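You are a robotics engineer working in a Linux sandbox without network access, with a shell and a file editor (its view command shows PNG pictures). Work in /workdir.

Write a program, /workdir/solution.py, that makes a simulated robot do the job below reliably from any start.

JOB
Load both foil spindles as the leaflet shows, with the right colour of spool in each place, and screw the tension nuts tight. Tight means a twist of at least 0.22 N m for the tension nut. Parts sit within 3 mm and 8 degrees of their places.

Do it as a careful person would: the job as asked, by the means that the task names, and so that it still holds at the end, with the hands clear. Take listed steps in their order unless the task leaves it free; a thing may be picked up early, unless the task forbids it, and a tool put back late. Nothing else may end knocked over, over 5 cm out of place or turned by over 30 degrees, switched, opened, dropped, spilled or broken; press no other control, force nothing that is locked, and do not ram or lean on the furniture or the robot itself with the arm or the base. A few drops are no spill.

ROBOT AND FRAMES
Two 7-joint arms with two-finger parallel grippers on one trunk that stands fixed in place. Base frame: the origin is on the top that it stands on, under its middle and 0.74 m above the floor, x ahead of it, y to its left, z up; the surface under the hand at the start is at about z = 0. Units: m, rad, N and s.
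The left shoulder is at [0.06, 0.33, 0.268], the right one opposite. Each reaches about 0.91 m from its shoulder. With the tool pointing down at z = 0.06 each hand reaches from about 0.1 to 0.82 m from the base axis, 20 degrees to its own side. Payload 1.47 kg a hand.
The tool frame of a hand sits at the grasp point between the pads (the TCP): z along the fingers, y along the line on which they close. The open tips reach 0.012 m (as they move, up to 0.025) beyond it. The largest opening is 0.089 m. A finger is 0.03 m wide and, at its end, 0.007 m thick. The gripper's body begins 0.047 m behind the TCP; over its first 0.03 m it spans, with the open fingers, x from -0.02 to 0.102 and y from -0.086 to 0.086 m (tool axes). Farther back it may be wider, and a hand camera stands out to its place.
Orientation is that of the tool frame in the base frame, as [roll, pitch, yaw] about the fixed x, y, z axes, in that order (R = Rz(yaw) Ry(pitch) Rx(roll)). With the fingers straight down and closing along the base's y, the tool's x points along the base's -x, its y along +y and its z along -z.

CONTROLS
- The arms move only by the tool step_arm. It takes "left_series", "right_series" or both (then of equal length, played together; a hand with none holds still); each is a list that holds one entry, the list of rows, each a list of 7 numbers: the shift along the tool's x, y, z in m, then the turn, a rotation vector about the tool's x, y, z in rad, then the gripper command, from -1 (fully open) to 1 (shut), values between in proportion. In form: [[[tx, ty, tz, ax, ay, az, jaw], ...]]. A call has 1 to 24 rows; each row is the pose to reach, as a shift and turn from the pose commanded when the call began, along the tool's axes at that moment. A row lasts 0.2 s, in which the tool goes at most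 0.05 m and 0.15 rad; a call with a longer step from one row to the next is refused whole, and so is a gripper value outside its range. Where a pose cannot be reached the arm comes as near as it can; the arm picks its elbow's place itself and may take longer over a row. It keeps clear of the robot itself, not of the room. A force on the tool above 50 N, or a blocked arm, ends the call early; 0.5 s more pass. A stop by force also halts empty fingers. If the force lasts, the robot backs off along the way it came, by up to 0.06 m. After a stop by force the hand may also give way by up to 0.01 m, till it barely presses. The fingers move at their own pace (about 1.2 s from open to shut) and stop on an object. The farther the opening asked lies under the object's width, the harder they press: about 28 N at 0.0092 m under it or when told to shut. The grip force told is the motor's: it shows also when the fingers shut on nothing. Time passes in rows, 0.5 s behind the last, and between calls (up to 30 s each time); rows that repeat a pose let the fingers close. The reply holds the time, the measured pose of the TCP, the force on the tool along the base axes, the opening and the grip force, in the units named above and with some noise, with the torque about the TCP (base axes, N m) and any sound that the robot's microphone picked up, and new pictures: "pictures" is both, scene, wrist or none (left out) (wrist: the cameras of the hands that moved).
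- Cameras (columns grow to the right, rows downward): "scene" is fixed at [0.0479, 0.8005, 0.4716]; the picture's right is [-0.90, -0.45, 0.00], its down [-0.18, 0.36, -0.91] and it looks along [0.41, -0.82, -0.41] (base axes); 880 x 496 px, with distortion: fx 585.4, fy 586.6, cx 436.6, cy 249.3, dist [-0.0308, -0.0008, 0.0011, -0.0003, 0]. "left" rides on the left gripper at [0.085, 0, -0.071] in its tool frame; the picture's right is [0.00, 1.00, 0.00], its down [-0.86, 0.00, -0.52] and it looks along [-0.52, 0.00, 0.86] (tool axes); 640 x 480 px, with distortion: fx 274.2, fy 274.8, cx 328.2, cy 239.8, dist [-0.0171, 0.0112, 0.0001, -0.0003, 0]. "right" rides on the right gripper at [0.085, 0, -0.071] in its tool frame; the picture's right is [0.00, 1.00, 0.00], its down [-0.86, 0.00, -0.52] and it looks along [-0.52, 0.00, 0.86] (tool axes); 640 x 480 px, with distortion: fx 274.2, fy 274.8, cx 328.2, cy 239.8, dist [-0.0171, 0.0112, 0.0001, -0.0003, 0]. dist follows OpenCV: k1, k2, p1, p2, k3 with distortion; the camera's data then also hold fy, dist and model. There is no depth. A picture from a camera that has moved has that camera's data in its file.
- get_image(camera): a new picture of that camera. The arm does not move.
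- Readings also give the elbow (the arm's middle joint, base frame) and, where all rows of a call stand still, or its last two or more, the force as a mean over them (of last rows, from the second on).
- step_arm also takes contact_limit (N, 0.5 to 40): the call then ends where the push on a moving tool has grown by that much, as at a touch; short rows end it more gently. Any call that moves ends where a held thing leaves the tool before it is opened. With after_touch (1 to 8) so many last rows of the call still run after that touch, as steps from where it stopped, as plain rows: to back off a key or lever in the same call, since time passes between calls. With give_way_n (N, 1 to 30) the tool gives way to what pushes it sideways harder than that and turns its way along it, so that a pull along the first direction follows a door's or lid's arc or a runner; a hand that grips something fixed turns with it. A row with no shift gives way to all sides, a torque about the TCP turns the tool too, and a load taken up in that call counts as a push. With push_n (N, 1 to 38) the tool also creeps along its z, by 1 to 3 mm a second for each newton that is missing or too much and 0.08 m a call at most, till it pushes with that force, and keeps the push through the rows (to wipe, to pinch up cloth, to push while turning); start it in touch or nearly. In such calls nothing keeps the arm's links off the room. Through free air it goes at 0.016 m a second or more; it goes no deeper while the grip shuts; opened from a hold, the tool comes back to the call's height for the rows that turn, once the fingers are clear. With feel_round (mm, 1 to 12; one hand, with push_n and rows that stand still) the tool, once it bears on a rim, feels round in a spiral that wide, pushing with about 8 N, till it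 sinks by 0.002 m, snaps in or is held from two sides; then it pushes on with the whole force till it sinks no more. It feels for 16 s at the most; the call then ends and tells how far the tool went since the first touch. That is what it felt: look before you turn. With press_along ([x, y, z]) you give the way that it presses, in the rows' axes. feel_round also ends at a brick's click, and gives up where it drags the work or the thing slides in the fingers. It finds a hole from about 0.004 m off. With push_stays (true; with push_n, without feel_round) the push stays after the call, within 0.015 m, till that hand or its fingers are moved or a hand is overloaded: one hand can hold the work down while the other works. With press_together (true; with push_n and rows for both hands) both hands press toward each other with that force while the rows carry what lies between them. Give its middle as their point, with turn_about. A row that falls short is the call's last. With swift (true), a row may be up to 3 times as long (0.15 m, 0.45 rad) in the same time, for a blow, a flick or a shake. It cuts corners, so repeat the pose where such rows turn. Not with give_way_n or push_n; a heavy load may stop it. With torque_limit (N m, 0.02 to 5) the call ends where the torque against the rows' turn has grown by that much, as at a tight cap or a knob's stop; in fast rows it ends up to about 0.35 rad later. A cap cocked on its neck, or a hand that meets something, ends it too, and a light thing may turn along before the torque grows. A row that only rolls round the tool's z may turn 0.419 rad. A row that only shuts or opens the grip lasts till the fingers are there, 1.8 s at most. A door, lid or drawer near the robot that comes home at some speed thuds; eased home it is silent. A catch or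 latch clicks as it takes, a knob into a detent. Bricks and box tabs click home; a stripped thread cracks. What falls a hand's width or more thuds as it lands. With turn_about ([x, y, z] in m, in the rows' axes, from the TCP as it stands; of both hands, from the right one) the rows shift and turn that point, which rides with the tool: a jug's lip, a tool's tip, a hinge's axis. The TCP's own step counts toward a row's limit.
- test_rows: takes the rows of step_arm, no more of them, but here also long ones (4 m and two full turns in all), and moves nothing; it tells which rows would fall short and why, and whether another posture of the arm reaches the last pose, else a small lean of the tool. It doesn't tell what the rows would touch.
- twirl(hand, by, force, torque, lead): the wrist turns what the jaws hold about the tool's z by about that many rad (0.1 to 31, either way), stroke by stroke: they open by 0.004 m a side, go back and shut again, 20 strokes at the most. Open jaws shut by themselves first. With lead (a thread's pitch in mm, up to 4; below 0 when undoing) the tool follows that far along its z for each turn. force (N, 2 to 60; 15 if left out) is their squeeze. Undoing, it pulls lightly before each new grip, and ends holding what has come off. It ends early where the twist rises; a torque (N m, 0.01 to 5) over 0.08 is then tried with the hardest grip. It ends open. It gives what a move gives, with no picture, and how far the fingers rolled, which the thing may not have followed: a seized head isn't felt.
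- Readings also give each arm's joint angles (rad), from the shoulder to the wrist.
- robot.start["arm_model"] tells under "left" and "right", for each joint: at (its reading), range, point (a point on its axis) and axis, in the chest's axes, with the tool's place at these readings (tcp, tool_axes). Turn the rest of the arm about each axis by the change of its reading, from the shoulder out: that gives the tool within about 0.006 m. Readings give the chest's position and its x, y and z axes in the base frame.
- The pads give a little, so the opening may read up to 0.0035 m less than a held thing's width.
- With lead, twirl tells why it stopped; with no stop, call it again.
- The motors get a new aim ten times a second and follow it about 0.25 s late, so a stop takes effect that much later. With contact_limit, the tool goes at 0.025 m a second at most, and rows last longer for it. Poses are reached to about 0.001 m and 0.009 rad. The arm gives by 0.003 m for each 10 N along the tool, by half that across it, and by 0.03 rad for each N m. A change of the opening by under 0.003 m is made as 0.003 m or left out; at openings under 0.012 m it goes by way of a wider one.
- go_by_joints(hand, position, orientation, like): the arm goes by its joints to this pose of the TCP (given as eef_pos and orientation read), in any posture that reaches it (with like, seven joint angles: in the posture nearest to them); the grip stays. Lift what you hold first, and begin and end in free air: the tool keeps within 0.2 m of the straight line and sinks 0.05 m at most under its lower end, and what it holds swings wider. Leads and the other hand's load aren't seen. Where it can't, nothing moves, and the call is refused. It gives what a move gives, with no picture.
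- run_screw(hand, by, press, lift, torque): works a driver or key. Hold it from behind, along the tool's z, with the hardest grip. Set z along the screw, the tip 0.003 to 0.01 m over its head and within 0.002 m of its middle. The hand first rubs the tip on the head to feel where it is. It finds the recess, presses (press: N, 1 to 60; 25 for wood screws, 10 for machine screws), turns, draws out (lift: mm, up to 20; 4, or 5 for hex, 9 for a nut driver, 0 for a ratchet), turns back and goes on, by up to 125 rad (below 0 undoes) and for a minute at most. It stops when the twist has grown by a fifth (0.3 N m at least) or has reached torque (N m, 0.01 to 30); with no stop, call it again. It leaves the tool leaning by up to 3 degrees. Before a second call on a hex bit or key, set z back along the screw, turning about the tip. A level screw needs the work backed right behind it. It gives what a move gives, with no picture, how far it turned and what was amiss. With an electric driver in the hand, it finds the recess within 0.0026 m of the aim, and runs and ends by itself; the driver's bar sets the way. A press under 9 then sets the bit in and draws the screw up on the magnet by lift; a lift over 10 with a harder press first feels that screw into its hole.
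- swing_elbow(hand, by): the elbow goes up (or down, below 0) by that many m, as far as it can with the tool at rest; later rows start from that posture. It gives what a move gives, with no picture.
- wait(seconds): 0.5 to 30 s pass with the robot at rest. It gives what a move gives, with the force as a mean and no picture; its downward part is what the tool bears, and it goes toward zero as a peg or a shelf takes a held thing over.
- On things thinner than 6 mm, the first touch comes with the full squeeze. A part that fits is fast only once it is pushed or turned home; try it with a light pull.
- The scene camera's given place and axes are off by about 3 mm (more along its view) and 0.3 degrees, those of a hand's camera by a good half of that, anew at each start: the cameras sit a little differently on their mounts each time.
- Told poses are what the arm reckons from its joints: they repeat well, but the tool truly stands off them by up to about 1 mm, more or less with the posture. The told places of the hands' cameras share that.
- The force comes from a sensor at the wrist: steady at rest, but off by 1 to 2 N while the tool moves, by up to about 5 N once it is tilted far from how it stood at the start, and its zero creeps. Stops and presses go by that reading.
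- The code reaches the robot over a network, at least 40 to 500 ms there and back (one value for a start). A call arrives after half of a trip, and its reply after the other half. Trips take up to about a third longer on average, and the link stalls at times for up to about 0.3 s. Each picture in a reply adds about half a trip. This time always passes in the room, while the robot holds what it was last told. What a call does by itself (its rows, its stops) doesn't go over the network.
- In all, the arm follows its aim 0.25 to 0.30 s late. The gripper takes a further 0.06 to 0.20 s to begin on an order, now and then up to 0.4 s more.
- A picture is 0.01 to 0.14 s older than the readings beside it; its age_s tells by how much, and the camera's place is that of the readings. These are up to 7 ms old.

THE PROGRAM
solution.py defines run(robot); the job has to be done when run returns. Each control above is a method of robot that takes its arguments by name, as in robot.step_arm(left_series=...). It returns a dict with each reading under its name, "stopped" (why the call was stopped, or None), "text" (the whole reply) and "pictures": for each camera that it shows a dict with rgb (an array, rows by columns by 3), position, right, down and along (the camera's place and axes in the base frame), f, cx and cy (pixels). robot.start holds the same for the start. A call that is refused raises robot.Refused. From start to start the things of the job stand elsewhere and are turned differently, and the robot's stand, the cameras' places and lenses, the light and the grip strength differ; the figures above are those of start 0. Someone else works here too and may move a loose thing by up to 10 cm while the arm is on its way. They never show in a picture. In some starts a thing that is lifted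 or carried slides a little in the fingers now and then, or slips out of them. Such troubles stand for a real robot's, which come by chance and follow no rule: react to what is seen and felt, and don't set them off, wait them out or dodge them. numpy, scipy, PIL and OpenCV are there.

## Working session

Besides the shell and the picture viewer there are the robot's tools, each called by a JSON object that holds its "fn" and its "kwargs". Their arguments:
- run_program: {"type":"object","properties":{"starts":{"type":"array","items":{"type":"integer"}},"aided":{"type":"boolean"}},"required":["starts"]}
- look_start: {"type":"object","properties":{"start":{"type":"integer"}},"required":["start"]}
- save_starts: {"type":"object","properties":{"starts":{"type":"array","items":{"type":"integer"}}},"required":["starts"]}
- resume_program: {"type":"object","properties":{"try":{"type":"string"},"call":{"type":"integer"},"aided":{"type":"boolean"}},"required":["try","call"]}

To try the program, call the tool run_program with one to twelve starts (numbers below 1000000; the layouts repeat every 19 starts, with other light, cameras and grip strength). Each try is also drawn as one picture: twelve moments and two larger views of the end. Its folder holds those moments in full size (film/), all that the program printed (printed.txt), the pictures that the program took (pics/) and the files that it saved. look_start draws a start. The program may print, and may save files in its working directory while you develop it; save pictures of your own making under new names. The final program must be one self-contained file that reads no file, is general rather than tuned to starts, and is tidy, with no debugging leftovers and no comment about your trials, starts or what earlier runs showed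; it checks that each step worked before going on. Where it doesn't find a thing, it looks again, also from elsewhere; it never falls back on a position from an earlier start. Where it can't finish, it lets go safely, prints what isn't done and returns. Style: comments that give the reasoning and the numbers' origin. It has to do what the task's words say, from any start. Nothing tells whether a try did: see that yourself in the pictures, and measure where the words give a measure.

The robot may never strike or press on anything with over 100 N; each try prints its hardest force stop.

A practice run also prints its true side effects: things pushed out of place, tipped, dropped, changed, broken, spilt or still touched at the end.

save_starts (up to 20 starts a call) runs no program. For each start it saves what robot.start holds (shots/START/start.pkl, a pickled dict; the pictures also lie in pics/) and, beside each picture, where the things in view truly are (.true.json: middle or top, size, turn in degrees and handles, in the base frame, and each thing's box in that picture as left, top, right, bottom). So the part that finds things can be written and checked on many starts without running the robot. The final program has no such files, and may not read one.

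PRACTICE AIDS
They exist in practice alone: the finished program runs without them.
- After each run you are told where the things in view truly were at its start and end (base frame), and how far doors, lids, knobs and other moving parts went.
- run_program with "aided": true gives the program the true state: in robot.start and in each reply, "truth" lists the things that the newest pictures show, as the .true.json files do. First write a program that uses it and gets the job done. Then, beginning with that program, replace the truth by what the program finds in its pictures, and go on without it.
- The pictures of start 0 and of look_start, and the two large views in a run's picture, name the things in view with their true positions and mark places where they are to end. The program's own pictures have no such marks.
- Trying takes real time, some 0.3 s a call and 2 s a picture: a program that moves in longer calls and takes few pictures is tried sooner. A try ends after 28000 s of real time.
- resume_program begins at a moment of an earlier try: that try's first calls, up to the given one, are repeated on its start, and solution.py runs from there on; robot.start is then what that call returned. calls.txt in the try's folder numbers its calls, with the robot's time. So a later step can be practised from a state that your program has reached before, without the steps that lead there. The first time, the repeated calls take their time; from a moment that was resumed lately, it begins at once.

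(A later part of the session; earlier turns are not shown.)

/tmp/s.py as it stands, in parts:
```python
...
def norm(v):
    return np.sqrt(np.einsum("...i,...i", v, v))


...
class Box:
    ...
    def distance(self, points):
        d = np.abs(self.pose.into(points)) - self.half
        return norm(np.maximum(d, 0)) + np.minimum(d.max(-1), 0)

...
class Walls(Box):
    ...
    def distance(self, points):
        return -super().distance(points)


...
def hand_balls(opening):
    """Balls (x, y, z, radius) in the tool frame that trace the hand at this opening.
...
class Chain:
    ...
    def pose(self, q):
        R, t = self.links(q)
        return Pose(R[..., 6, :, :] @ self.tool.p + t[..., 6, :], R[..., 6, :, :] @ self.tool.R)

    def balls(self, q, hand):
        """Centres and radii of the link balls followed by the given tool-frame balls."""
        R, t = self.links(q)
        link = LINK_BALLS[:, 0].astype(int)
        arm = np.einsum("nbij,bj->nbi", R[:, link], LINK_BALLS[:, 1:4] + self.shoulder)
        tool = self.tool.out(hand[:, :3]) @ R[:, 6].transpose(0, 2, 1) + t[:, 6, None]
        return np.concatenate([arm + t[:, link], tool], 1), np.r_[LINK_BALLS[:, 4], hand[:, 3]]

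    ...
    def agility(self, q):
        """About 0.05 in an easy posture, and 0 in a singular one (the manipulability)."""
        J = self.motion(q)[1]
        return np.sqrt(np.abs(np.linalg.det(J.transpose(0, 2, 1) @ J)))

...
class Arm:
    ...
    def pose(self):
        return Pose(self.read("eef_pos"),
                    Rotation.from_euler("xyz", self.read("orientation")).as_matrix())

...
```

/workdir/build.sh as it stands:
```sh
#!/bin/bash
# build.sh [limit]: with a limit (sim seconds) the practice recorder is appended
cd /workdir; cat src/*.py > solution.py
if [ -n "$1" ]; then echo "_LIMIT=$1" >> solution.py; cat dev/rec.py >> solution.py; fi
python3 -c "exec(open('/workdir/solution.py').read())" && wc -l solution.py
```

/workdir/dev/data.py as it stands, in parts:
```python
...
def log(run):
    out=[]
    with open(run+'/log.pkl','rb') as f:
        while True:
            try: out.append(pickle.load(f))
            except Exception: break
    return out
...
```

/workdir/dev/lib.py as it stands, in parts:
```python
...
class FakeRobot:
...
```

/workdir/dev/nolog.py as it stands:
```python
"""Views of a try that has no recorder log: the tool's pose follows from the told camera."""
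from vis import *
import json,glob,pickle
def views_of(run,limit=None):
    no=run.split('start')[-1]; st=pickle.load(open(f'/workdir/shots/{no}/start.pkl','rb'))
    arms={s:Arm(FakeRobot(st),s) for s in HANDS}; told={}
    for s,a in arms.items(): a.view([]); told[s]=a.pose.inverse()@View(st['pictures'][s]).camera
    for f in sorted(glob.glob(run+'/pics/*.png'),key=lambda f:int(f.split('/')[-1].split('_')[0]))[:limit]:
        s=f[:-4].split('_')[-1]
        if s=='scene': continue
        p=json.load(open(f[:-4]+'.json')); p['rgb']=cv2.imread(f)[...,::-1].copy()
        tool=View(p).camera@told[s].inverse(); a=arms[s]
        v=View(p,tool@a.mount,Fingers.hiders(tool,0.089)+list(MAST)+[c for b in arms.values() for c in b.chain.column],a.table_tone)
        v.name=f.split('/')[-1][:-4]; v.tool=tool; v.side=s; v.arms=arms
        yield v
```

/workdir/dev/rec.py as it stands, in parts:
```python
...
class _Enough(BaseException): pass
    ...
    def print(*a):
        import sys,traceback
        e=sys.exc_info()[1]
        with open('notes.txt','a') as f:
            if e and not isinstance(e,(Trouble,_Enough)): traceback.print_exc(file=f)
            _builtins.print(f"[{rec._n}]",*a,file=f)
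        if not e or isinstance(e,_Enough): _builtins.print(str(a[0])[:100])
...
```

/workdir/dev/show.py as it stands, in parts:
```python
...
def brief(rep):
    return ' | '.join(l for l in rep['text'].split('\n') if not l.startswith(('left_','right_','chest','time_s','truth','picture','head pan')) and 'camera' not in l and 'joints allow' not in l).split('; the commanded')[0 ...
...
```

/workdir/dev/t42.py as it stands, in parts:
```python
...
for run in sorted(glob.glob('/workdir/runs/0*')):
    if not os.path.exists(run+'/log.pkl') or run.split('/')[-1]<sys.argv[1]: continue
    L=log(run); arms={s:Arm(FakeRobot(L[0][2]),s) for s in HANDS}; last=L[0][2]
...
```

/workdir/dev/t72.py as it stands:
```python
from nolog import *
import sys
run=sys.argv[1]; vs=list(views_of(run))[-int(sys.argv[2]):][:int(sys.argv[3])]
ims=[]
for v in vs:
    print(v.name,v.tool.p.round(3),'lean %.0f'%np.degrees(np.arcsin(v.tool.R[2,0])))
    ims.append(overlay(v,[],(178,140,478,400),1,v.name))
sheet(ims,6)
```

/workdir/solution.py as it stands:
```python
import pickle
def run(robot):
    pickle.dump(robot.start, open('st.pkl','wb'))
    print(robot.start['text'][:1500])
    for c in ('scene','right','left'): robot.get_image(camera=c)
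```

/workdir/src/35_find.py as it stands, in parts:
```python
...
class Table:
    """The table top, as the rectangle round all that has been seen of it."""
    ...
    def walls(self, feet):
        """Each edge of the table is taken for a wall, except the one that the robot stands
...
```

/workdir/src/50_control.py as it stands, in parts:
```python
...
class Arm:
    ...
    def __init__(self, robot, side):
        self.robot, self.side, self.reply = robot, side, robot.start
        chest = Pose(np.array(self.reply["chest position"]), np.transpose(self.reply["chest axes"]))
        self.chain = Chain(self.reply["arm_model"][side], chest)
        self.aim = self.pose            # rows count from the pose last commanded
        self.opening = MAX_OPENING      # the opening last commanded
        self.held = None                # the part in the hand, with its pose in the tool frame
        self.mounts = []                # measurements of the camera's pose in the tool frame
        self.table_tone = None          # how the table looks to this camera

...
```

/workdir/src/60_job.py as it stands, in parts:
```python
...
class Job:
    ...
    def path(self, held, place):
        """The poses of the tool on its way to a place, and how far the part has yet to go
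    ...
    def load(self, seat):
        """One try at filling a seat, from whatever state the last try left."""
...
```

{"fn": "resume_program", "kwargs": {"try": "025_start4115", "call": 678}}

```text
start 4115: the program ran to its end; ended at 1506 s after 3 calls; force stops 0; side effects: none; picture: runs/027_start4115/film.png
truly, at the start (base frame, m): spindle stand middle [0.429, 0.107, 0.085], turned -94.0 degrees; brake disc middle [0.308, -0.08, 0.005], turned 177.0 degrees; end cone middle [0.341, 0.471, 0.011], turned 128.0 degrees; wide foil spool middle [0.48, -0.097, 0.025], turned -117.0 degrees; double cone middle [0.247, 0.223, 0.017], turned 144.0 degrees; narrow foil spool middle [0.439, 0.398, 0.015], turned -69.0 degrees; end cone middle [0.233, 0.37, 0.011], turned -79.0 degrees; tension spring middle [0.555, 0.154, 0.01], turned 22.0 degrees; brake disc middle [0.491, -0.225, 0.005], turned -92.0 degrees; end cone middle [0.367, -0.36, 0.011], turned 26.0 degrees; narrow foil spool middle [0.384, -0.214, 0.015], turned -42.0 degrees; double cone middle [0.191, 0.123, 0.017], turned -1.0 degrees; wide foil spool middle [0.389, 0.306, 0.025], turned -69.0 degrees; end cone middle [0.207, -0.27, 0.011], turned -124.0 degrees; tension spring middle [0.295, -0.203, 0.01], turned 139.0 degrees; tension nut middle [0.316, 0.283, 0.008], turned 171.0 degrees
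truly, at the end (base frame, m): spindle stand middle [0.429, 0.107, 0.085], turned -94.0 degrees; brake disc middle [0.433, 0.169, 0.021], turned -156.0 degrees; end cone middle [0.433, 0.169, 0.037], turned 37.0 degrees; wide foil spool middle [0.48, -0.097, 0.025], turned -117.0 degrees; double cone middle [0.247, 0.223, 0.017], turned 144.0 degrees; narrow foil spool middle [0.439, 0.398, 0.015], turned -69.0 degrees; end cone middle [0.233, 0.37, 0.011], turned -79.0 degrees; tension spring middle [0.555, 0.154, 0.01], turned 22.0 degrees; brake disc middle [0.426, 0.045, 0.021], turned -59.0 degrees; end cone middle [0.426, 0.045, 0.037], turned -139.0 degrees; narrow foil spool middle [0.384, -0.214, 0.015], turned -42.0 degrees; double cone middle [0.191, 0.123, 0.017], turned -1.0 degrees; wide foil spool middle [0.389, 0.306, 0.025], turned -69.0 degrees; end cone middle [0.207, -0.27, 0.011], turned -124.0 degrees; tension spring middle [0.295, -0.203, 0.01], turned 139.0 degrees; tension nut middle [0.316, 0.283, 0.008], turned 171.0 degrees
time_s: 1505.7
left_eef_pos: [0.2887, 0.4667, 0.3396]
left_orientation: [3.14, -0.267, 2.618]
left_contact_force: [-0.4, -0.3, 0.5]
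left_moment: [0.01, -0.08, -0.01]
left_gripper_width: 0.0597
left_grip_force: 0.1
left_joint angles: [0.019, -0.614, -0.253, 2.231, -0.319, 1.712, 2.431]
left_elbow: [-0.0669, 0.345, 0.537]
right_eef_pos: [0.1456, -0.3789, 0.5472]
right_orientation: [-2.89, -0.211, 0.897]
right_contact_force: [-0.6, -0.1, -0.1]
right_moment: [0.0, -0.06, -0.03]
right_gripper_width: 0.0597
right_grip_force: 0.0
right_joint angles: [0.276, -0.833, -0.351, 1.614, 0.094, 2.382, -0.817]
right_elbow: [-0.112, -0.397, 0.502]
the right forearm leant on something, up to 51 N
chest position: [-0.0001, 0.0, 0.268]
chest axes: [[1.0, 0.0001, 0.0], [-0.0001, 1.0, 0.0], [0.0, 0.0, 1.0]]
stops so far: 1
stopped (right hand): the arm was blocked; the commanded pose is now the measured one
```

```bash
cd /workdir && ./build.sh && ls runs/027_start4115 runs/027_start4115/pics runs/026* ; python3 - <<'E'
from PIL import Image
import glob
fs=sorted(glob.glob('/workdir/runs/027_start4115/pics/*.png'))[-3:]
W=Image.new('RGB',(1520,980))
for f in fs:
    im=Image.open(f); W.paste(im,{'scene':(0,0),'right':(880,0),'left':(880,490)}[f[:-4].split('_')[-1]])
W.paste(Image.open(sorted(glob.glob('/workdir/runs/027_start4115/film/*'))[-1]),(0,500))
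W.save('/tmp/hit.png')
E
cd dev; python3 t72.py /workdir/runs/025_start4115 28 8
```

```text
1928 solution.py
runs/027_start4115:
calls.txt
film
film.png
pics
printed.txt
solution.py
st.pkl

runs/027_start4115/pics:
744_scene.json
744_scene.png
745_right.json
745_right.png
746_left.json
746_left.png
731_left [0.566 0.585 0.34 ] lean 3
735_left [-0.232  0.363  0.34 ] lean 24
739_left [0.369 0.048 0.339] lean 25
742_left [0.288 0.466 0.34 ] lean 15
761_right [ 0.429 -0.114  0.34 ] lean 26
763_left [0.365 0.365 0.339] lean 22
766_right [ 0.566 -0.225  0.34 ] lean 6
769_right [ 0.29  -0.241  0.34 ] lean 34ls: cannot access 'runs/026*': No such file or directory
```

View /tmp/hit.png

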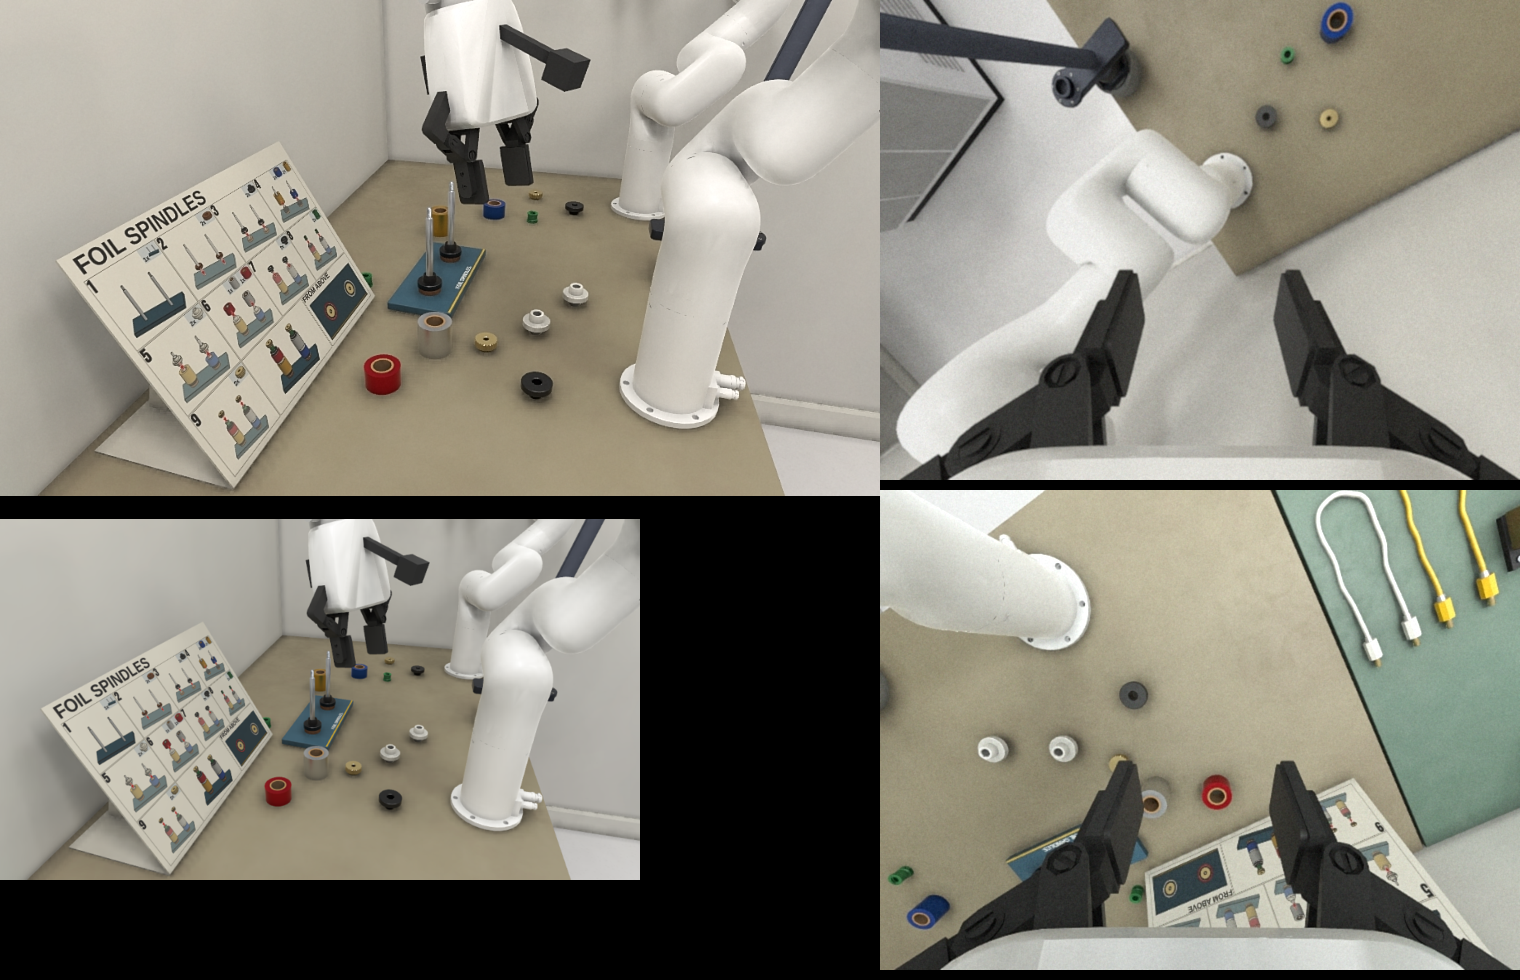

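```bash
cd /workdir/dev && cat > t74.py <<'E'
from nolog import *
st=pickle.load(open('/workdir/runs/027_start4115/st.pkl','rb'))
T=Table(); q=np.array(st['right_joint angles'])
for k,v in enumerate(views_of('/workdir/runs/025_start4115')):
    T.add(v)
    if k in (5,10,21,40,80,120,160,200) or v.name=='742_left':
        ch=v.arms['right'].chain
        W=T.walls([a.chain.shoulder for a in v.arms.values()]); c,r=ch.balls(q[None],hand_balls(0.06)); g=(W.distance(c)-r)[0]
        print(k,T.box.pose.p.round(3),T.box.half.round(3),'yaw %.1f'%np.degrees(np.arctan2(T.box.pose.R[1,0],T.box.pose.R[0,0])),'min gap %.3f ball %d'%(g.min(),g.argmin()),c[0,g.argmin()])
    if v.name=='742_left': break
print(np.c_[c[0],r,g][:len(LINK_BALLS)].round(3))
print(ch.pose(q).p)
pickle.dump(T,open('/tmp/T4115.pkl','wb'))
E
python3 t74.py; grep -l "leant" /workdir/runs/*/printed.txt; python3 - <<'E'
import sys; sys.path.insert(0,'/workdir/dev')
from data import *
import collections
tot=0
for d in sorted(glob.glob('/workdir/runs/01[89]_*')+glob.glob('/workdir/runs/02[0-3]_*')):
    for i,(n,kw,r) in enumerate(log(d)):
        tot+=n=='go_by_joints'
        for l in r.get('text','').split('\n'):
            if 'leant' in l or 'blocked' in l or 'touched' in l: print(d[-14:],i,n,l[:120])
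print(tot)
E
```

```text
5 [0.348 0.068 0.   ] [0.396 0.604 9.   ] yaw 0.0 min gap -0.037 ball 12 [ 0.0915 -0.5213  0.7643]
10 [0.348 0.068 0.   ] [0.396 0.604 9.   ] yaw 0.0 min gap -0.037 ball 12 [ 0.0915 -0.5213  0.7643]
21 [0.348 0.072 0.   ] [0.396 0.608 9.   ] yaw 0.0 min gap -0.037 ball 12 [ 0.0915 -0.5213  0.7643]
40 [0.348 0.068 0.   ] [0.396 0.604 9.   ] yaw 0.0 min gap -0.037 ball 12 [ 0.0915 -0.5213  0.7643]
80 [0.344 0.068 0.   ] [0.4   0.604 9.   ] yaw 0.0 min gap -0.037 ball 12 [ 0.0915 -0.5213  0.7643]
120 [0.348 0.068 0.   ] [0.396 0.604 9.   ] yaw 0.0 min gap -0.037 ball 12 [ 0.0915 -0.5213  0.7643]
160 [0.348 0.068 0.   ] [0.396 0.604 9.   ] yaw 0.0 min gap -0.037 ball 12 [ 0.0915 -0.5213  0.7643]
200 [0.348 0.068 0.   ] [0.396 0.604 9.   ] yaw 0.0 min gap -0.037 ball 12 [ 0.0915 -0.5213  0.7643]
227 [0.348 0.068 0.   ] [0.396 0.604 9.   ] yaw 0.0 min gap -0.037 ball 12 [ 0.0915 -0.5213  0.7643]
[[ 0.074 -0.378  0.268  0.075  0.083]
 [ 0.01  -0.396  0.329  0.062  0.078]
 [ 0.046 -0.282  0.268  0.075  0.179]
 [-0.018 -0.3    0.329  0.062  0.174]
 [-0.075 -0.368  0.396  0.062  0.106]
 [-0.11  -0.446  0.489  0.068  0.022]
 [-0.114 -0.349  0.514  0.068  0.119]
 [-0.112 -0.423  0.597  0.095  0.018]
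 [-0.064 -0.434  0.647  0.055  0.047]
 [-0.028 -0.442  0.68   0.05   0.044]
 [ 0.004 -0.476  0.697  0.05   0.01 ]
 [ 0.044 -0.516  0.719  0.045 -0.025]
 [ 0.092 -0.521  0.764  0.052 -0.037]
 [ 0.091 -0.464  0.784  0.052  0.02 ]
 [ 0.162 -0.46   0.791  0.05   0.026]
 [ 0.16  -0.447  0.753  0.045  0.044]
 [ 0.157 -0.436  0.72   0.043  0.057]]
[ 0.1453 -0.3788  0.5476]
/workdir/runs/027_start4115/printed.txt
5230
```

```bash
cd /workdir/dev && cat > t75.py <<'E'
from show import *
rows=[]
for d in sorted(glob.glob('/workdir/runs/01[89]_*')+glob.glob('/workdir/runs/02[0-3]_*')):
    L=log(d); arms={s:Arm(FakeRobot(L[0][2]),s) for s in HANDS}; prev=L[0][2]
    for i,(n,kw,r) in enumerate(L):
        if n=='go_by_joints' and 'refused' not in r:
            s=kw['hand']; q=np.array(r[s+'_joint angles']); like=np.array(kw['like']); ch=arms[s].chain; q0=np.array(prev[s+'_joint angles'])
            c,_=ch.balls(np.array([q,like]),hand_balls(0.06)[:1])
            rows.append((np.abs(q-like).max(),norm(c[0]-c[1]).max(),ch.agility(like[None])[0],np.abs(q-q0).max(),r['time_s']-prev['time_s'],*like,d[-12:]+' %d'%i,brief(r)))
        if 'refused' not in r: prev=r
R=np.array([r[:-2] for r in rows]); print(len(R))
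print('dq',np.percentile(R[:,0],[50,90,99,99.9,100])); print('ball',np.percentile(R[:,1],[50,90,99,99.9,100]))
for k in np.argsort(-R[:,1])[:25]: print(R[k].round(2),rows[k][-2],rows[k][-1][:70])
import collections,re
print(collections.Counter(re.sub(r'[-\d.]+','#',r[-1])[:150] for r in rows).most_common(10))
E
python3 t75.py
```

```text
5202
dq [0.0241 0.0716 0.1945 2.1485 3.4746]
ball [0.0025 0.008  0.0163 0.1929 0.2776]
[ 2.35  0.28  0.06  3.81  7.1   0.45 -0.58  0.08  1.81 -1.17  1.19 -0.02] 023_start169 381 
[ 1.18  0.26  0.05  0.98  2.   -0.07 -1.    0.33  2.35 -0.48  0.99  1.65] 020_start146 66 
[ 3.25  0.2   0.07  3.18  8.9  -0.9  -0.92  0.14  1.98  0.37  1.65 -2.37] 023_start153 121 
[ 3.47  0.2   0.06  3.22 11.1   2.48 -0.96 -0.03  1.99  0.7   1.82  2.08] /018_start96 17 
[ 3.35  0.19  0.07  3.43  8.3  -0.78 -0.93 -0.06  1.77  0.97  1.48 -1.89] 021_start135 282 
[ 3.22  0.19  0.04  4.38  6.6   0.83 -0.37 -0.19  1.87 -1.48  0.64  2.04] 022_start145 192 
[ 2.76  0.19  0.02  2.9   4.1  -0.85 -0.89  0.13  2.27 -1.12 -0.02  0.61] 019_start122 48 
[ 0.95  0.19  0.05  0.54  2.7  -1.01 -0.9   0.16  1.54  0.2   2.07  0.5 ] 022_start161 256 
[ 1.33  0.15  0.02  1.8   5.5   0.61 -0.2   0.19  2.41  0.03 -0.5  -0.34] 023_start159 366 
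[ 0.45  0.1   0.06  0.45  5.8  -1.65 -1.   -0.39  1.72  0.06  1.87 -2.36] 023_start153 97 
[ 0.32  0.1   0.07  0.61  1.7   0.75  0.23  0.03  1.95  0.83  1.36 -2.19] 023_start155 396 heard: thud | stopped (left hand): the held thing left the tool
[ 1.01  0.08  0.05  1.14  3.    0.96 -0.9  -0.24  1.6  -0.05  0.02 -0.4 ] 022_start146 266 
[ 0.31  0.03  0.01  0.19  2.    0.85  0.4  -0.33  1.62 -1.   -0.24  0.54] 020_start148 39 
[ 0.13  0.02  0.05  1.14  3.   -2.11 -0.67 -0.1   1.5   0.49  2.16 -1.95] 021_start135 318 
[ 0.1   0.02  0.06  0.74  1.8   2.44 -0.89 -0.2   1.92 -0.29  1.66  2.43] 023_start153 20 
[ 0.12  0.02  0.06  0.5   1.5   2.12 -0.76 -0.23  1.89 -0.07  1.73  1.86] 023_start153 159 
[ 0.09  0.02  0.05  0.52  2.3   2.59 -0.7   0.63  2.21 -0.    1.86  2.25] 021_start135 387 
[ 0.11  0.02  0.06  0.71  1.8  -0.19 -0.99 -0.12  1.65  2.97 -1.16 -2.06] 018_start105 17 
[ 0.08  0.02  0.04  0.65  1.8   2.32 -0.99  0.07  2.55 -0.54  1.92  0.08] /018_start96 97 
[ 0.09  0.02  0.05  0.51  1.7   1.92 -0.73  0.61  1.79 -1.22  2.09  2.51] 023_start153 153 
[ 0.1   0.02  0.05  1.36  2.4  -2.4  -0.68 -0.35  2.27  0.06  1.83 -2.37] 021_start135 349 
[ 0.4   0.02  0.06  0.58  1.5   0.64 -0.04 -0.27  2.12 -0.01  1.06  1.95] 021_start146 343 
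[ 0.09  0.02  0.05  1.01  2.3  -2.   -0.74 -0.54  1.62 -0.12  2.12 -2.32] 023_start169 11 
[ 0.08  0.02  0.05  1.08  5.    1.79 -0.62  0.87  1.73 -0.7   1.99  2.68] 023_start153 152 
[ 0.1   0.02  0.06  0.32  2.1   2.28 -0.73  0.24  2.11 -0.07  1.59  2.12] 023_start153 104 
[('', 5199), ('heard: thud | stopped (left hand): the held thing left the tool', 3)]
```

```bash
cd /workdir/dev && cat > t76.py <<'E'
from show import *
rows=[]
for d in sorted(glob.glob('/workdir/runs/01[4-9]_*')+glob.glob('/workdir/runs/02[0-3]_*')):
    if not os.path.exists(d+'/log.pkl'): continue
    L=log(d)
    if 'arm_model' not in L[0][2]: continue
    arms={s:Arm(FakeRobot(L[0][2]),s) for s in HANDS}; prev=L[0][2]
    for i,(n,kw,r) in enumerate(L):
        if n=='go_by_joints':
            s=kw['hand']; like=np.array(kw['like']); ch=arms[s].chain; q0=np.array(prev[s+'_joint angles']); o=HANDS[s=='left']
            q=np.array(r[s+'_joint angles']) if 'refused' not in r else like*np.nan
            if not r.get('stopped'): rows.append(dict(tag=d.split('/')[-1].replace('_start','/')+' %d'%i,s=s,q0=q0,like=like,q=q,ch=ch,och=arms[o].chain,oq=np.array(prev[o+'_joint angles']),ref=r.get('refused'),dt=r.get('time_s',0)-prev['time_s']))
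        if 'refused' not in r and 'left_joint angles' in r: prev=r
pickle.dump(rows,open('/tmp/gos.pkl','wb'))
print(len(rows)); print(np.array(L[0][2]['arm_model']['left']['range']).T)
np.set_printoptions(precision=2)
for r in rows:
    if r['ref'] or np.abs(r['q']-r['like']).max()>0.42:
        ch=r['ch']; Q=np.linspace(r['q0'],r['like'],21); p=ch.pose(Q).p
        print(r['tag'],r['s'][0],r['q0'],'->',r['like'],'got',r['q'] if not r['ref'] else r['ref'][:60],'bulge %.2f sink %.3f ag %.3f'%(norm(p-np.linspace(p[0],p[-1],21)).max(),p[[0,-1],2].min()-p[:,2].min(),ch.agility(Q).min()),p[-1])
E
python3 t76.py | cut -c1-300
```

```text
5913
[[-3.0543 -2.0246 -3.0543 -0.0524 -3.0543 -1.6581 -3.0543]
 [ 3.0543  2.0595  3.0543  3.1591  3.0543  3.1067  3.0543]]
014/66 37 r [ 1.51 -0.34 -0.48  2.24  0.45  0.01  0.05] -> [ 1.78  0.18 -0.39  2.61 -0.03 -0.21  0.15] got it found no way there; nothing moved bulge 0.05 sink 0.000 ag 0.000 [0.15 0.15 0.09]
014/66 38 r [ 1.51 -0.34 -0.48  2.24  0.45  0.01  0.05] -> [ 1.78  0.18 -0.39  2.61 -0.03 -0.21  0.15] got it found no way there; nothing moved bulge 0.05 sink 0.000 ag 0.000 [0.15 0.15 0.09]
014/66 39 r [ 1.51 -0.34 -0.48  2.24  0.45  0.01  0.05] -> [ 1.78  0.18 -0.39  2.61 -0.03 -0.21  0.15] got it found no way there; nothing moved bulge 0.05 sink 0.000 ag 0.000 [0.15 0.15 0.09]
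015/76 221 l [ 0.47  0.26  0.26  1.88 -0.75  0.53 -1.51] -> [ 0.47  0.15  0.02  2.28 -1.58 -0.12 -0.53] got it found no way there; nothing moved bulge 0.03 sink 0.000 ag 0.004 [ 0.48 -0.01  0.16]
015/76 223 l [ 0.52  0.18  0.04  2.15 -1.3   0.05 -0.89] -> [ 0.46  0.05 -0.22  2.77 -2.42 -0.8   0.39] got it found no way there; nothing moved bulge 0.06 sink 0.007 ag 0.001 [0.15 0.15 0.09]
015/76 235 l [ 0.03 -0.43  0.07  2.36 -1.45  0.13  0.18] -> [-0.38 -0.9   0.35  1.95 -0.48  1.05 -0.01] got [ 0.07 -0.8   0.23  1.92 -0.85  1.25  0.23] bulge 0.09 sink 0.000 ag 0.015 [0.37 0.35 0.69]
015/77 299 l [-0.05 -1.14  0.76  2.29 -0.26  2.02  2.85] -> [-0.03 -1.54  0.31  1.97 -0.25  2.2   2.76] got [-2.35 -1.1  -0.51  1.92  0.35  2.38  0.59] bulge 0.02 sink 0.000 ag 0.048 [0.02 0.32 0.51]
015/78 63 l [ 0.86  0.47  0.14  2.32 -1.5  -0.64  0.5 ] -> [ 1.01  0.23 -0.1   2.33 -1.44 -0.21  1.02] got it found no way there; nothing moved bulge 0.01 sink 0.002 ag 0.002 [ 0.27 -0.15  0.12]
015/78 64 l [ 0.86  0.47  0.14  2.32 -1.5  -0.64  0.5 ] -> [ 1.03  0.19 -0.13  2.33 -1.44 -0.17  1.11] got it found no way there; nothing moved bulge 0.02 sink 0.001 ag 0.001 [ 0.29 -0.14  0.13]
015/78 65 l [ 0.86  0.47  0.14  2.32 -1.5  -0.64  0.5 ] -> [ 1.01  0.2  -0.11  2.33 -1.43 -0.2   1.06] got it found no way there; nothing moved bulge 0.01 sink 0.001 ag 0.001 [ 0.28 -0.15  0.13]
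015/78 67 l [ 0.92  0.29  0.02  2.33 -1.46 -0.35  0.83] -> [ 1.17 -0.03 -0.36  2.35 -1.39  0.22  1.59] got it found no way there; nothing moved bulge 0.02 sink 0.000 ag 0.001 [ 0.41 -0.08  0.21]
015/78 68 l [ 0.92  0.29  0.02  2.33 -1.46 -0.35  0.83] -> [ 1.17 -0.03 -0.36  2.35 -1.39  0.22  1.59] got it found no way there; nothing moved bulge 0.02 sink 0.000 ag 0.001 [ 0.41 -0.08  0.21]
015/85 144 r [ 0.98  0.45  0.02  2.02 -0.87  0.16  1.04] -> [ 0.43 -0.02  0.28  2.55 -2.35 -0.7   0.51] got it found no way there; nothing moved bulge 0.07 sink 0.000 ag 0.002 [ 0.16 -0.04  0.12]
015/85 145 r [ 0.98  0.45  0.02  2.02 -0.87  0.16  1.04] -> [ 0.52 -0.05  0.17  2.37 -2.23 -0.65  0.64] got it found no way there; nothing moved bulge 0.07 sink 0.000 ag 0.001 [0.23 0.03 0.19]
015/86 5 r [ 1.5  -0.63 -0.24  1.11 -0.12  1.01 -1.39] -> [ 2.15 -0.54  0.42  1.47  0.51  0.02  0.36] got [ 1.79 -0.62  0.54  1.38  1.18  0.17 -0.08] bulge 0.11 sink 0.000 ag 0.026 [-0.26 -0.25  0.99]
015/86 21 r [-0.49 -0.84 -0.4   2.42  2.29 -1.26 -1.96] -> [-0.44 -1.23 -0.1   1.78  2.55 -1.54 -1.99] got [-2.88 -0.89 -0.29  2.09  0.96  2.14 -0.56] bulge 0.04 sink 0.000 ag 0.034 [-0.02 -0.48  0.57]
015/86 23 r [-1.56 -0.77 -0.26  1.8   0.48  1.76 -0.38] -> [-0.24 -1.12 -0.36  1.7   0.49  1.43  0.01] got [-0.67 -0.95 -0.45  1.66  0.87  1.67 -0.24] bulge 0.05 sink 0.000 ag 0.062 [ 0.16 -0.42  0.76]
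015/86 81 r [ 0.4  -0.52  0.1   2.53  0.43  1.7   0.84] -> [ 0.94 -0.39  0.22  2.13 -0.33  1.7   2.19] got it found no way there; nothing moved bulge 0.03 sink 0.000 ag 0.044 [ 0.25 -0.1   0.34]
015/86 82 r [ 0.4  -0.52  0.1   2.53  0.43  1.7   0.84] -> [ 0.94 -0.39  0.22  2.13 -0.33  1.7   2.19] got it found no way there; nothing moved bulge 0.03 sink 0.000 ag 0.044 [ 0.25 -0.1   0.34]
015/86 112 r [ 0.74 -0.54 -0.31  2.63  0.34  1.59  0.69] -> [ 0.96 -0.56  0.51  2.14  0.08  1.87  2.67] got it found no way there; nothing moved bulge 0.03 sink 0.000 ag 0.037 [ 0.06 -0.09  0.34]
018/102 155 l [ 0.45  0.15  0.16  1.83 -0.77 -1.16  0.98] -> [ 0.92  0.28 -0.01  1.97 -0.83  0.33  1.11] got it found no way there; nothing moved bulge 0.08 sink 0.000 ag 0.009 [ 0.46 -0.17  0.21]
018/105 74 l [ 1.13  0.27 -0.27  2.33 -1.47 -1.08  0.33] -> [ 1.04  0.38  0.01  2.08 -0.53 -0.24 -0.71] got it found no way there; nothing moved bulge 0.04 sink 0.000 ag 0.017 [ 0.33 -0.28  0.2 ]
018/96 17 r [ 2.45 -0.38  0.17  2.08 -0.15  1.56  2.1 ] -> [ 2.48 -0.96 -0.03  1.99  0.7   1.82  2.08] got [ 2.74 -0.47 -0.08  1.57 -2.53 -1.66 -0.98] bulge 0.03 sink 0.000 ag 0.062 [-0.16 -0.36  0.56]
018/96 51 l [ 0.83  0.52 -1.35  2.6   0.09  1.41  2.58] -> [ 0.77  0.2  -0.84  2.39  0.07  1.65  1.2 ] got it found no way there; nothing moved bulge 0.01 sink 0.000 ag 0.022 [0.24 0.35 0.12]
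019/122 48 r [-0.39 -0.05  0.05  2.16 -1.44 -0.76  0.34] -> [-0.85 -0.89  0.13  2.27 -1.12 -0.02  0.61] got [ 0.01 -0.58  0.12  2.04  1.46 -0.85 -2.15] bulge 0.06 sink 0.000 ag 0.009 [ 0.4  -0.5   0.71]
020/138 48 l [ 0.5  -0.27 -0.11  2.13 -1.22  0.13  2.17] -> [ 0.41 -0.74 -0.16  1.63 -1.19 -0.6   2.06] got it found no way there; nothing moved bulge 0.10 sink 0.000 ag 0.009 [0.16 0.18 0.97]
020/139 46 r [ 0.17 -0.49  0.62  2.62  1.68  0.49 -2.02] -> [ 0.71 -0.58 -0.09  2.55  2.28 -0.33 -1.09] got it found no way there; nothing moved bulge 0.06 sink 0.000 ag 0.009 [ 0.44 -0.2   0.3 ]
020/139 55 r [ 0.86 -0.37 -0.01  1.86  2.54 -0.42 -1.16] -> [ 0.65 -0.1   0.03  2.1   1.65  0.37 -1.89] got it found no way there; nothing moved bulge 0.05 sink 0.000 ag 0.009 [0.52 0.06 0.39]
020/139 56 r [ 0.86 -0.37 -0.01  1.86  2.54 -0.42 -1.16] -> [ 0.77 -0.24  0.    1.98  2.08 -0.03 -1.51] got it found no way there; nothing moved bulge 0.01 sink 0.000 ag 0.009 [0.52 0.01 0.5 ]
020/145 60 r [ 0.63  0.76 -0.3   1.34 -1.41 -0.81  1.56] -> [ 0.82  0.45 -0.06  1.75 -1.1   0.1   1.97] got it found no way there; nothing moved bulge 0.03 sink 0.000 ag 0.009 [0.54 0.2  0.24]
020/146 56 l [ 0.95 -0.27 -0.13  2.06 -2.72 -0.25  2.33] -> [ 1.06  0.03 -0.04  2.57 -1.97  0.36  2.37] got it found no way there; nothing moved bulge 0.05 sink 0.000 ag 0.009 [ 0.31 -0.04  0.09]
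020/146 66 l [ 0.44 -0.49  0.19  2.46 -1.22  0.67  2.01] -> [-0.07 -1.    0.33  2.35 -0.48  0.99  1.65] got [ 1.11 -0.89 -0.15  2.26 -1.18  1.65  2.15] bulge 0.04 sink 0.000 ag 0.034 [0.39 0.3  0.53]
020/148 37 l [ 0.87  0.39 -0.37  1.59 -0.66 -0.05  0.23] -> [ 0.8   0.45 -0.2   1.71 -2.04 -0.79  1.47] got it found no way there; nothing moved bulge 0.07 sink 0.000 ag 0.009 [ 0.39 -0.15  0.22]
020/148 38 l [ 0.87  0.39 -0.37  1.59 -0.66 -0.05  0.23] -> [ 0.83  0.42 -0.29  1.65 -1.35 -0.42  0.85] got it found no way there; nothing moved bulge 0.02 sink 0.000 ag 0.009 [ 0.55 -0.19  0.35]
020/148 52 l [ 0.78  0.47 -0.24  1.81 -1.32 -0.5   0.74] -> [ 0.28  0.6   0.46  1.82 -0.6   0.13 -0.32] got it found no way there; nothing moved bulge 0.03 sink 0.000 ag 0.013 [ 0.57 -0.14  0.15]
021/135 282 r [-0.09 -0.07 -0.3   1.79  0.05  1.44 -1.96] -> [-0.78 -0.93 -0.06  1.77  0.97  1.48 -1.89] got [-0.52 -0.31 -0.22  0.91 -2.25 -1.58  1.46] bulge 0.06 sink 0.000 ag 0.063 [ 0.3  -0.33  0.75]
021/139 215 r [ 1.07  0.32  0.05  2.07  0.28  0.07 -0.76] -> [ 1.37  0.31 -0.28  2.08  1.42 -0.82 -0.58] got it found no way there; nothing moved bulge 0.06 sink 0.000 ag 0.014 [0.5  0.04 0.3 ]
021/145 84 l [ 0.83  0.51  0.03  1.98 -0.85 -0.47  0.08] -> [ 1.16  0.11  0.15  2.4  -0.89  0.7  -1.11] got it found no way there; nothing moved bulge 0.05 sink 0.001 ag 0.014 [ 0.24 -0.08  0.09]
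021/146 252 r [ 0.95 -0.24  0.02  2.17 -0.65 -0.31 -0.49] -> [ 1.13 -0.2   0.07  2.75 -0.78  0.87 -0.81] got it found no way there; nothing moved bulge 0.10 sink 0.000 ag 0.010 [ 0.26 -0.1   0.09]
022/145 73 r [ 0.75  0.33  0.33  1.43  0.89 -0.35 -0.59] -> [ 0.26  0.29  0.03  1.95  0.98  1.4  -2.25] got it found no way there; nothing moved bulge 0.12 sink 0.000 ag 0.009 [ 0.45 -0.02  0.21]
022/145 192 l [ 0.72 -0.34 -0.44  1.61 -2.64 -0.32  2.04] -> [ 0.83 -0.37 -0.19  1.87 -1.48  0.64  2.04] got [ 0.54  0.01  0.36  1.41  1.74 -0.9  -1.15] bulge 0.07 sink 0.000 ag 0.013 [0.55 0.1  0.66]
022/145 239 l [ 0.86 -0.02 -0.09  1.93 -0.95 -0.61  1.11] -> [ 0.75 -0.53 -0.25  2.41 -0.36  0.1   1.33] got it found no way there; nothing moved bulge 0.05 sink 0.000 ag 0.010 [0.5  0.08 0.48]
022/146 49 r [ 0.79  0.34  0.08  2.15 -0.94 -0.06  0.91] -> [ 0.66  0.14 -0.    2.12 -1.13  0.88  1.95] got it found no way there; nothing moved bulge 0.04 sink 0.003 ag 0.013 [ 0.56 -0.1   0.21]
022/146 56 r [ 0.5  -0.56  0.25  2.43 -1.39  0.61  1.6 ] -> [ 0.28 -0.78  0.01  1.73 -1.91 -0.29  1.16] got it found no way there; nothing moved bulge 0.07 sink 0.000 ag 0.009 [ 0.28 -0.12  0.86]
022/146 266 r [ 0.93 -0.38 -0.04  1.96 -0.18  0.62 -0.37] -> [ 0.96 -0.9  -0.24  1.6  -0.05  0.02 -0.4 ] got [ 0.64 -0.84 -0.14  1.51  0.96  0.15 -1.16] bulge 0.10 sink 0.000 ag 0.046 [ 0.22 -0.37  1.02]
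022/149 297 r [ 0.5  -0.57  0.04  2.46  2.06  0.04 -0.7 ] -> [ 0.91 -0.16 -0.3   2.42  0.93  0.49 -1.47] got it found no way there; nothing moved bulge 0.04 sink 0.000 ag 0.013 [ 0.44 -0.01  0.22]
022/149 369 l [ 0.43 -0.44 -0.17  2.05 -0.29  1.78  1.76] -> [-0.77 -0.98 -0.07  1.74 -0.02  2.15  0.79] got it found no way there; nothing moved bulge 0.07 sink 0.000 ag 0.054 [0.11 0.42 0.55]
022/149 426 r [-0.65 -0.45  0.18  1.75  0.04  1.6   0.31] -> [-1.41 -0.9  -0.    1.77 -0.06  1.95 -0.01] got it found no way there; nothing moved bulge 0.06 sink 0.000 ag 0.059 [ 0.07 -0.49  0.56]
022/156 301 r [-0.05  0.35  0.11  2.34  1.87 -0.76 -0.69] -> [ 0.33 -0.34  0.08  2.19  1.   -0.5  -1.14] got it found no way there; nothing moved bulge 0.09 sink 0.000 ag 0.016 [ 0.58 -0.27  0.6 ]
022/156 448 l [ 1.41 -0.31 -0.71  2.79  2.57  0.14  0.18] -> [ 0.65 -0.33 -0.04  2.59  1.01  1.08 -2.07] got it found no way there; nothing moved bulge 0.10 sink 0.000 ag 0.008 [0.26 0.   0.22]
022/156 449 l [ 1.41 -0.31 -0.71  2.79  2.57  0.14  0.18] -> [ 1.03 -0.32 -0.37  2.69  1.79  0.61 -0.95] got it found no way there; nothing moved bulge 0.03 sink 0.000 ag 0.008 [ 0.35 -0.01  0.21]
022/161 256 r [-0.01 -0.26  0.13  1.58 -0.21  1.81  1.39] -> [-1.01 -0.9   0.16  1.54  0.2   2.07  0.5 ] got [-0.07 -0.79  0.12  1.53 -0.25  2.09  1.12] bulge 0.06 sink 0.000 ag 0.052 [ 0.21 -0.36  0.61]
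023/152 416 l [ 0.79  0.08  0.34  2.5  -2.16  0.28 -0.74] -> [ 0.72  0.15  0.27  2.13 -1.43  0.37  1.71] got it found no way there; nothing moved bulge 0.01 sink 0.000 ag 0.018 [ 0.41 -0.16  0.22]
023/153 45 r [ 0.87 -0.41  0.09  2.36  0.75 -0.8  -0.11] -> [ 0.76 -0.28 -0.01  2.57  1.2   0.79 -1.95] got it found no way there; nothing moved bulge 0.10 sink 0.000 ag 0.009 [0.29 0.04 0.21]
023/153 97 r [-2.45 -0.63 -0.56  2.16 -0.13  1.88 -2.62] -> [-1.65 -1.   -0.39  1.72  0.06  1.87 -2.36] got [-2.1  -0.85 -0.37  1.71  0.3   1.94 -2.68] bulge 0.05 sink 0.000 ag 0.052 [-0.08 -0.45  0.59]
023/153 121 r [-0.55 -0.32  0.1   2.03  0.19  1.57 -2.31] -> [-0.9  -0.92  0.14  1.98  0.37  1.65 -2.37] got [-0.91 -0.4   0.22  1.49 -2.84 -1.6   0.84] bulge 0.02 sink 0.000 ag 0.063 [ 0.3  -0.41  0.53]
023/156 284 r [ 0.3  -0.36 -0.07  1.95  1.22 -0.53 -1.5 ] -> [ 0.53 -0.47 -0.16  2.32  0.94  0.28 -1.7 ] got it found no way there; nothing moved bulge 0.04 sink 0.000 ag 0.009 [ 0.54 -0.15  0.46]
023/159 366 r [ 0.69 -0.32  0.13  2.13  0.21  1.07 -0.58] -> [ 0.61 -0.2   0.19  2.41  0.03 -0.5  -0.34] got [-0.73 -0.57  1.07  2.29 -0.82 -0.73  0.81] bulge 0.05 sink 0.000 ag 0.011 [0.46 0.08 0.47]
023/169 381 r [ 1.17 -0.8   0.    1.3   0.    2.64 -0.03] -> [ 0.45 -0.58  0.08  1.81 -1.17  1.19 -0.02] got [-1.62 -0.64  0.8   0.94 -2.7  -1.17  2.22] bulge 0.06 sink 0.000 ag 0.029 [ 0.46 -0.3   0.72]
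```

```bash
cd /workdir/dev && cat > t77.py <<'E'
from show import *
import __main__
rows=pickle.load(open('/tmp/gos.pkl','rb')); out=[]
for r in rows:
    ch=r['ch']; c,rad=ch.balls(r['like'][None],hand_balls(0.06)[:1]); c=c[0,:10]; rad=rad[:10]
    g=min((s.distance(c)-rad).min() for s in MAST)
    oc,orad=r['och'].balls(r['oq'][None],hand_balls(0.089)[::3]); go=(norm(c[:,None]-oc[0])-orad-rad[:,None]).min()
    bad=bool(r['ref']) or np.abs(r['q']-r['like']).max()>0.42
    Q=np.linspace(r['q0'],r['like'],21)
    out.append((g,go,r['like'][1],bad,bool(r['ref']),ch.agility(Q).min(),Q[0,5]*Q[-1,5]<0 or abs(Q[-1,5])<0.15))
    if bad and out[-1][5]>0.02 or bad and not r['ref']: print(r['tag'],'mast %.3f other %.3f q2 %.2f ag %.3f'%(g,go,r['like'][1],out[-1][5]),'refused' if r['ref'] else '')
O=np.array(out,float)
for a,b in zip((-1,0.02,0.03,0.04,0.05,0.06,0.08,0.1),(0.02,0.03,0.04,0.05,0.06,0.08,0.1,1)):
    S=O[(O[:,0]>a)&(O[:,0]<=b)&(O[:,5]>0.02)]; print('mast',a,b,len(S),S[:,3].sum())
for a,b in zip((-2,-0.95,-0.9,-0.85,-0.8,-0.7),(-0.95,-0.9,-0.85,-0.8,-0.7,3)):
    S=O[(O[:,2]>a)&(O[:,2]<=b)&(O[:,5]>0.02)]; print('q2',a,b,len(S),S[:,3].sum())
for a,b in zip((0,0.008,0.0095,0.011,0.014,0.018,0.025),(0.008,0.0095,0.011,0.014,0.018,0.025,1)):
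    S=O[(O[:,5]>a)&(O[:,5]<=b)]; print('ag',a,b,len(S),S[:,4].sum(),S[:,3].sum()-S[:,4].sum())
E
python3 t77.py
```

```text
015/76 235 mast 0.081 other 0.290 q2 -0.90 ag 0.015 
015/77 299 mast 0.187 other 0.307 q2 -1.54 ag 0.048 
015/86 5 mast 0.228 other 0.087 q2 -0.54 ag 0.026 
015/86 21 mast 0.101 other 0.374 q2 -1.23 ag 0.034 
015/86 23 mast 0.166 other 0.411 q2 -1.12 ag 0.062 
015/86 81 mast 0.163 other 0.296 q2 -0.39 ag 0.044 refused
015/86 82 mast 0.163 other 0.296 q2 -0.39 ag 0.044 refused
015/86 112 mast 0.125 other 0.330 q2 -0.56 ag 0.037 refused
018/96 17 mast 0.217 other 0.276 q2 -0.96 ag 0.062 
018/96 51 mast 0.205 other 0.324 q2 0.20 ag 0.022 refused
019/122 48 mast 0.070 other 0.197 q2 -0.89 ag 0.009 
020/146 66 mast 0.139 other 0.279 q2 -1.00 ag 0.034 
021/135 282 mast 0.061 other 0.175 q2 -0.93 ag 0.063 
022/145 192 mast 0.206 other 0.404 q2 -0.37 ag 0.013 
022/146 266 mast 0.210 other 0.410 q2 -0.90 ag 0.046 
022/149 369 mast 0.062 other 0.179 q2 -0.98 ag 0.054 refused
022/149 426 mast 0.067 other 0.101 q2 -0.90 ag 0.059 refused
022/161 256 mast 0.034 other 0.142 q2 -0.90 ag 0.052 
023/153 97 mast 0.050 other 0.099 q2 -1.00 ag 0.052 
023/153 121 mast 0.058 other 0.168 q2 -0.92 ag 0.063 
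023/159 366 mast 0.186 other 0.326 q2 -0.20 ag 0.011 
023/169 381 mast 0.186 other 0.392 q2 -0.58 ag 0.029 
mast -1 0.02 0 0.0
mast 0.02 0.03 0 0.0
mast 0.03 0.04 14 1.0
mast 0.04 0.05 18 1.0
mast 0.05 0.06 22 1.0
mast 0.06 0.08 142 3.0
mast 0.08 0.1 322 0.0
mast 0.1 1 4770 12.0
q2 -2 -0.95 74 7.0
q2 -0.95 -0.9 65 5.0
q2 -0.9 -0.85 91 0.0
q2 -0.85 -0.8 472 0.0
q2 -0.8 -0.7 267 0.0
q2 -0.7 3 4319 6.0
ag 0 0.008 44 14.0 0.0
ag 0.008 0.0095 92 13.0 1.0
ag 0.0095 0.011 72 2.0 1.0
ag 0.011 0.014 124 4.0 1.0
ag 0.014 0.018 145 4.0 1.0
ag 0.018 0.025 510 1.0 0.0
ag 0.025 1 4926 5.0 12.0
```

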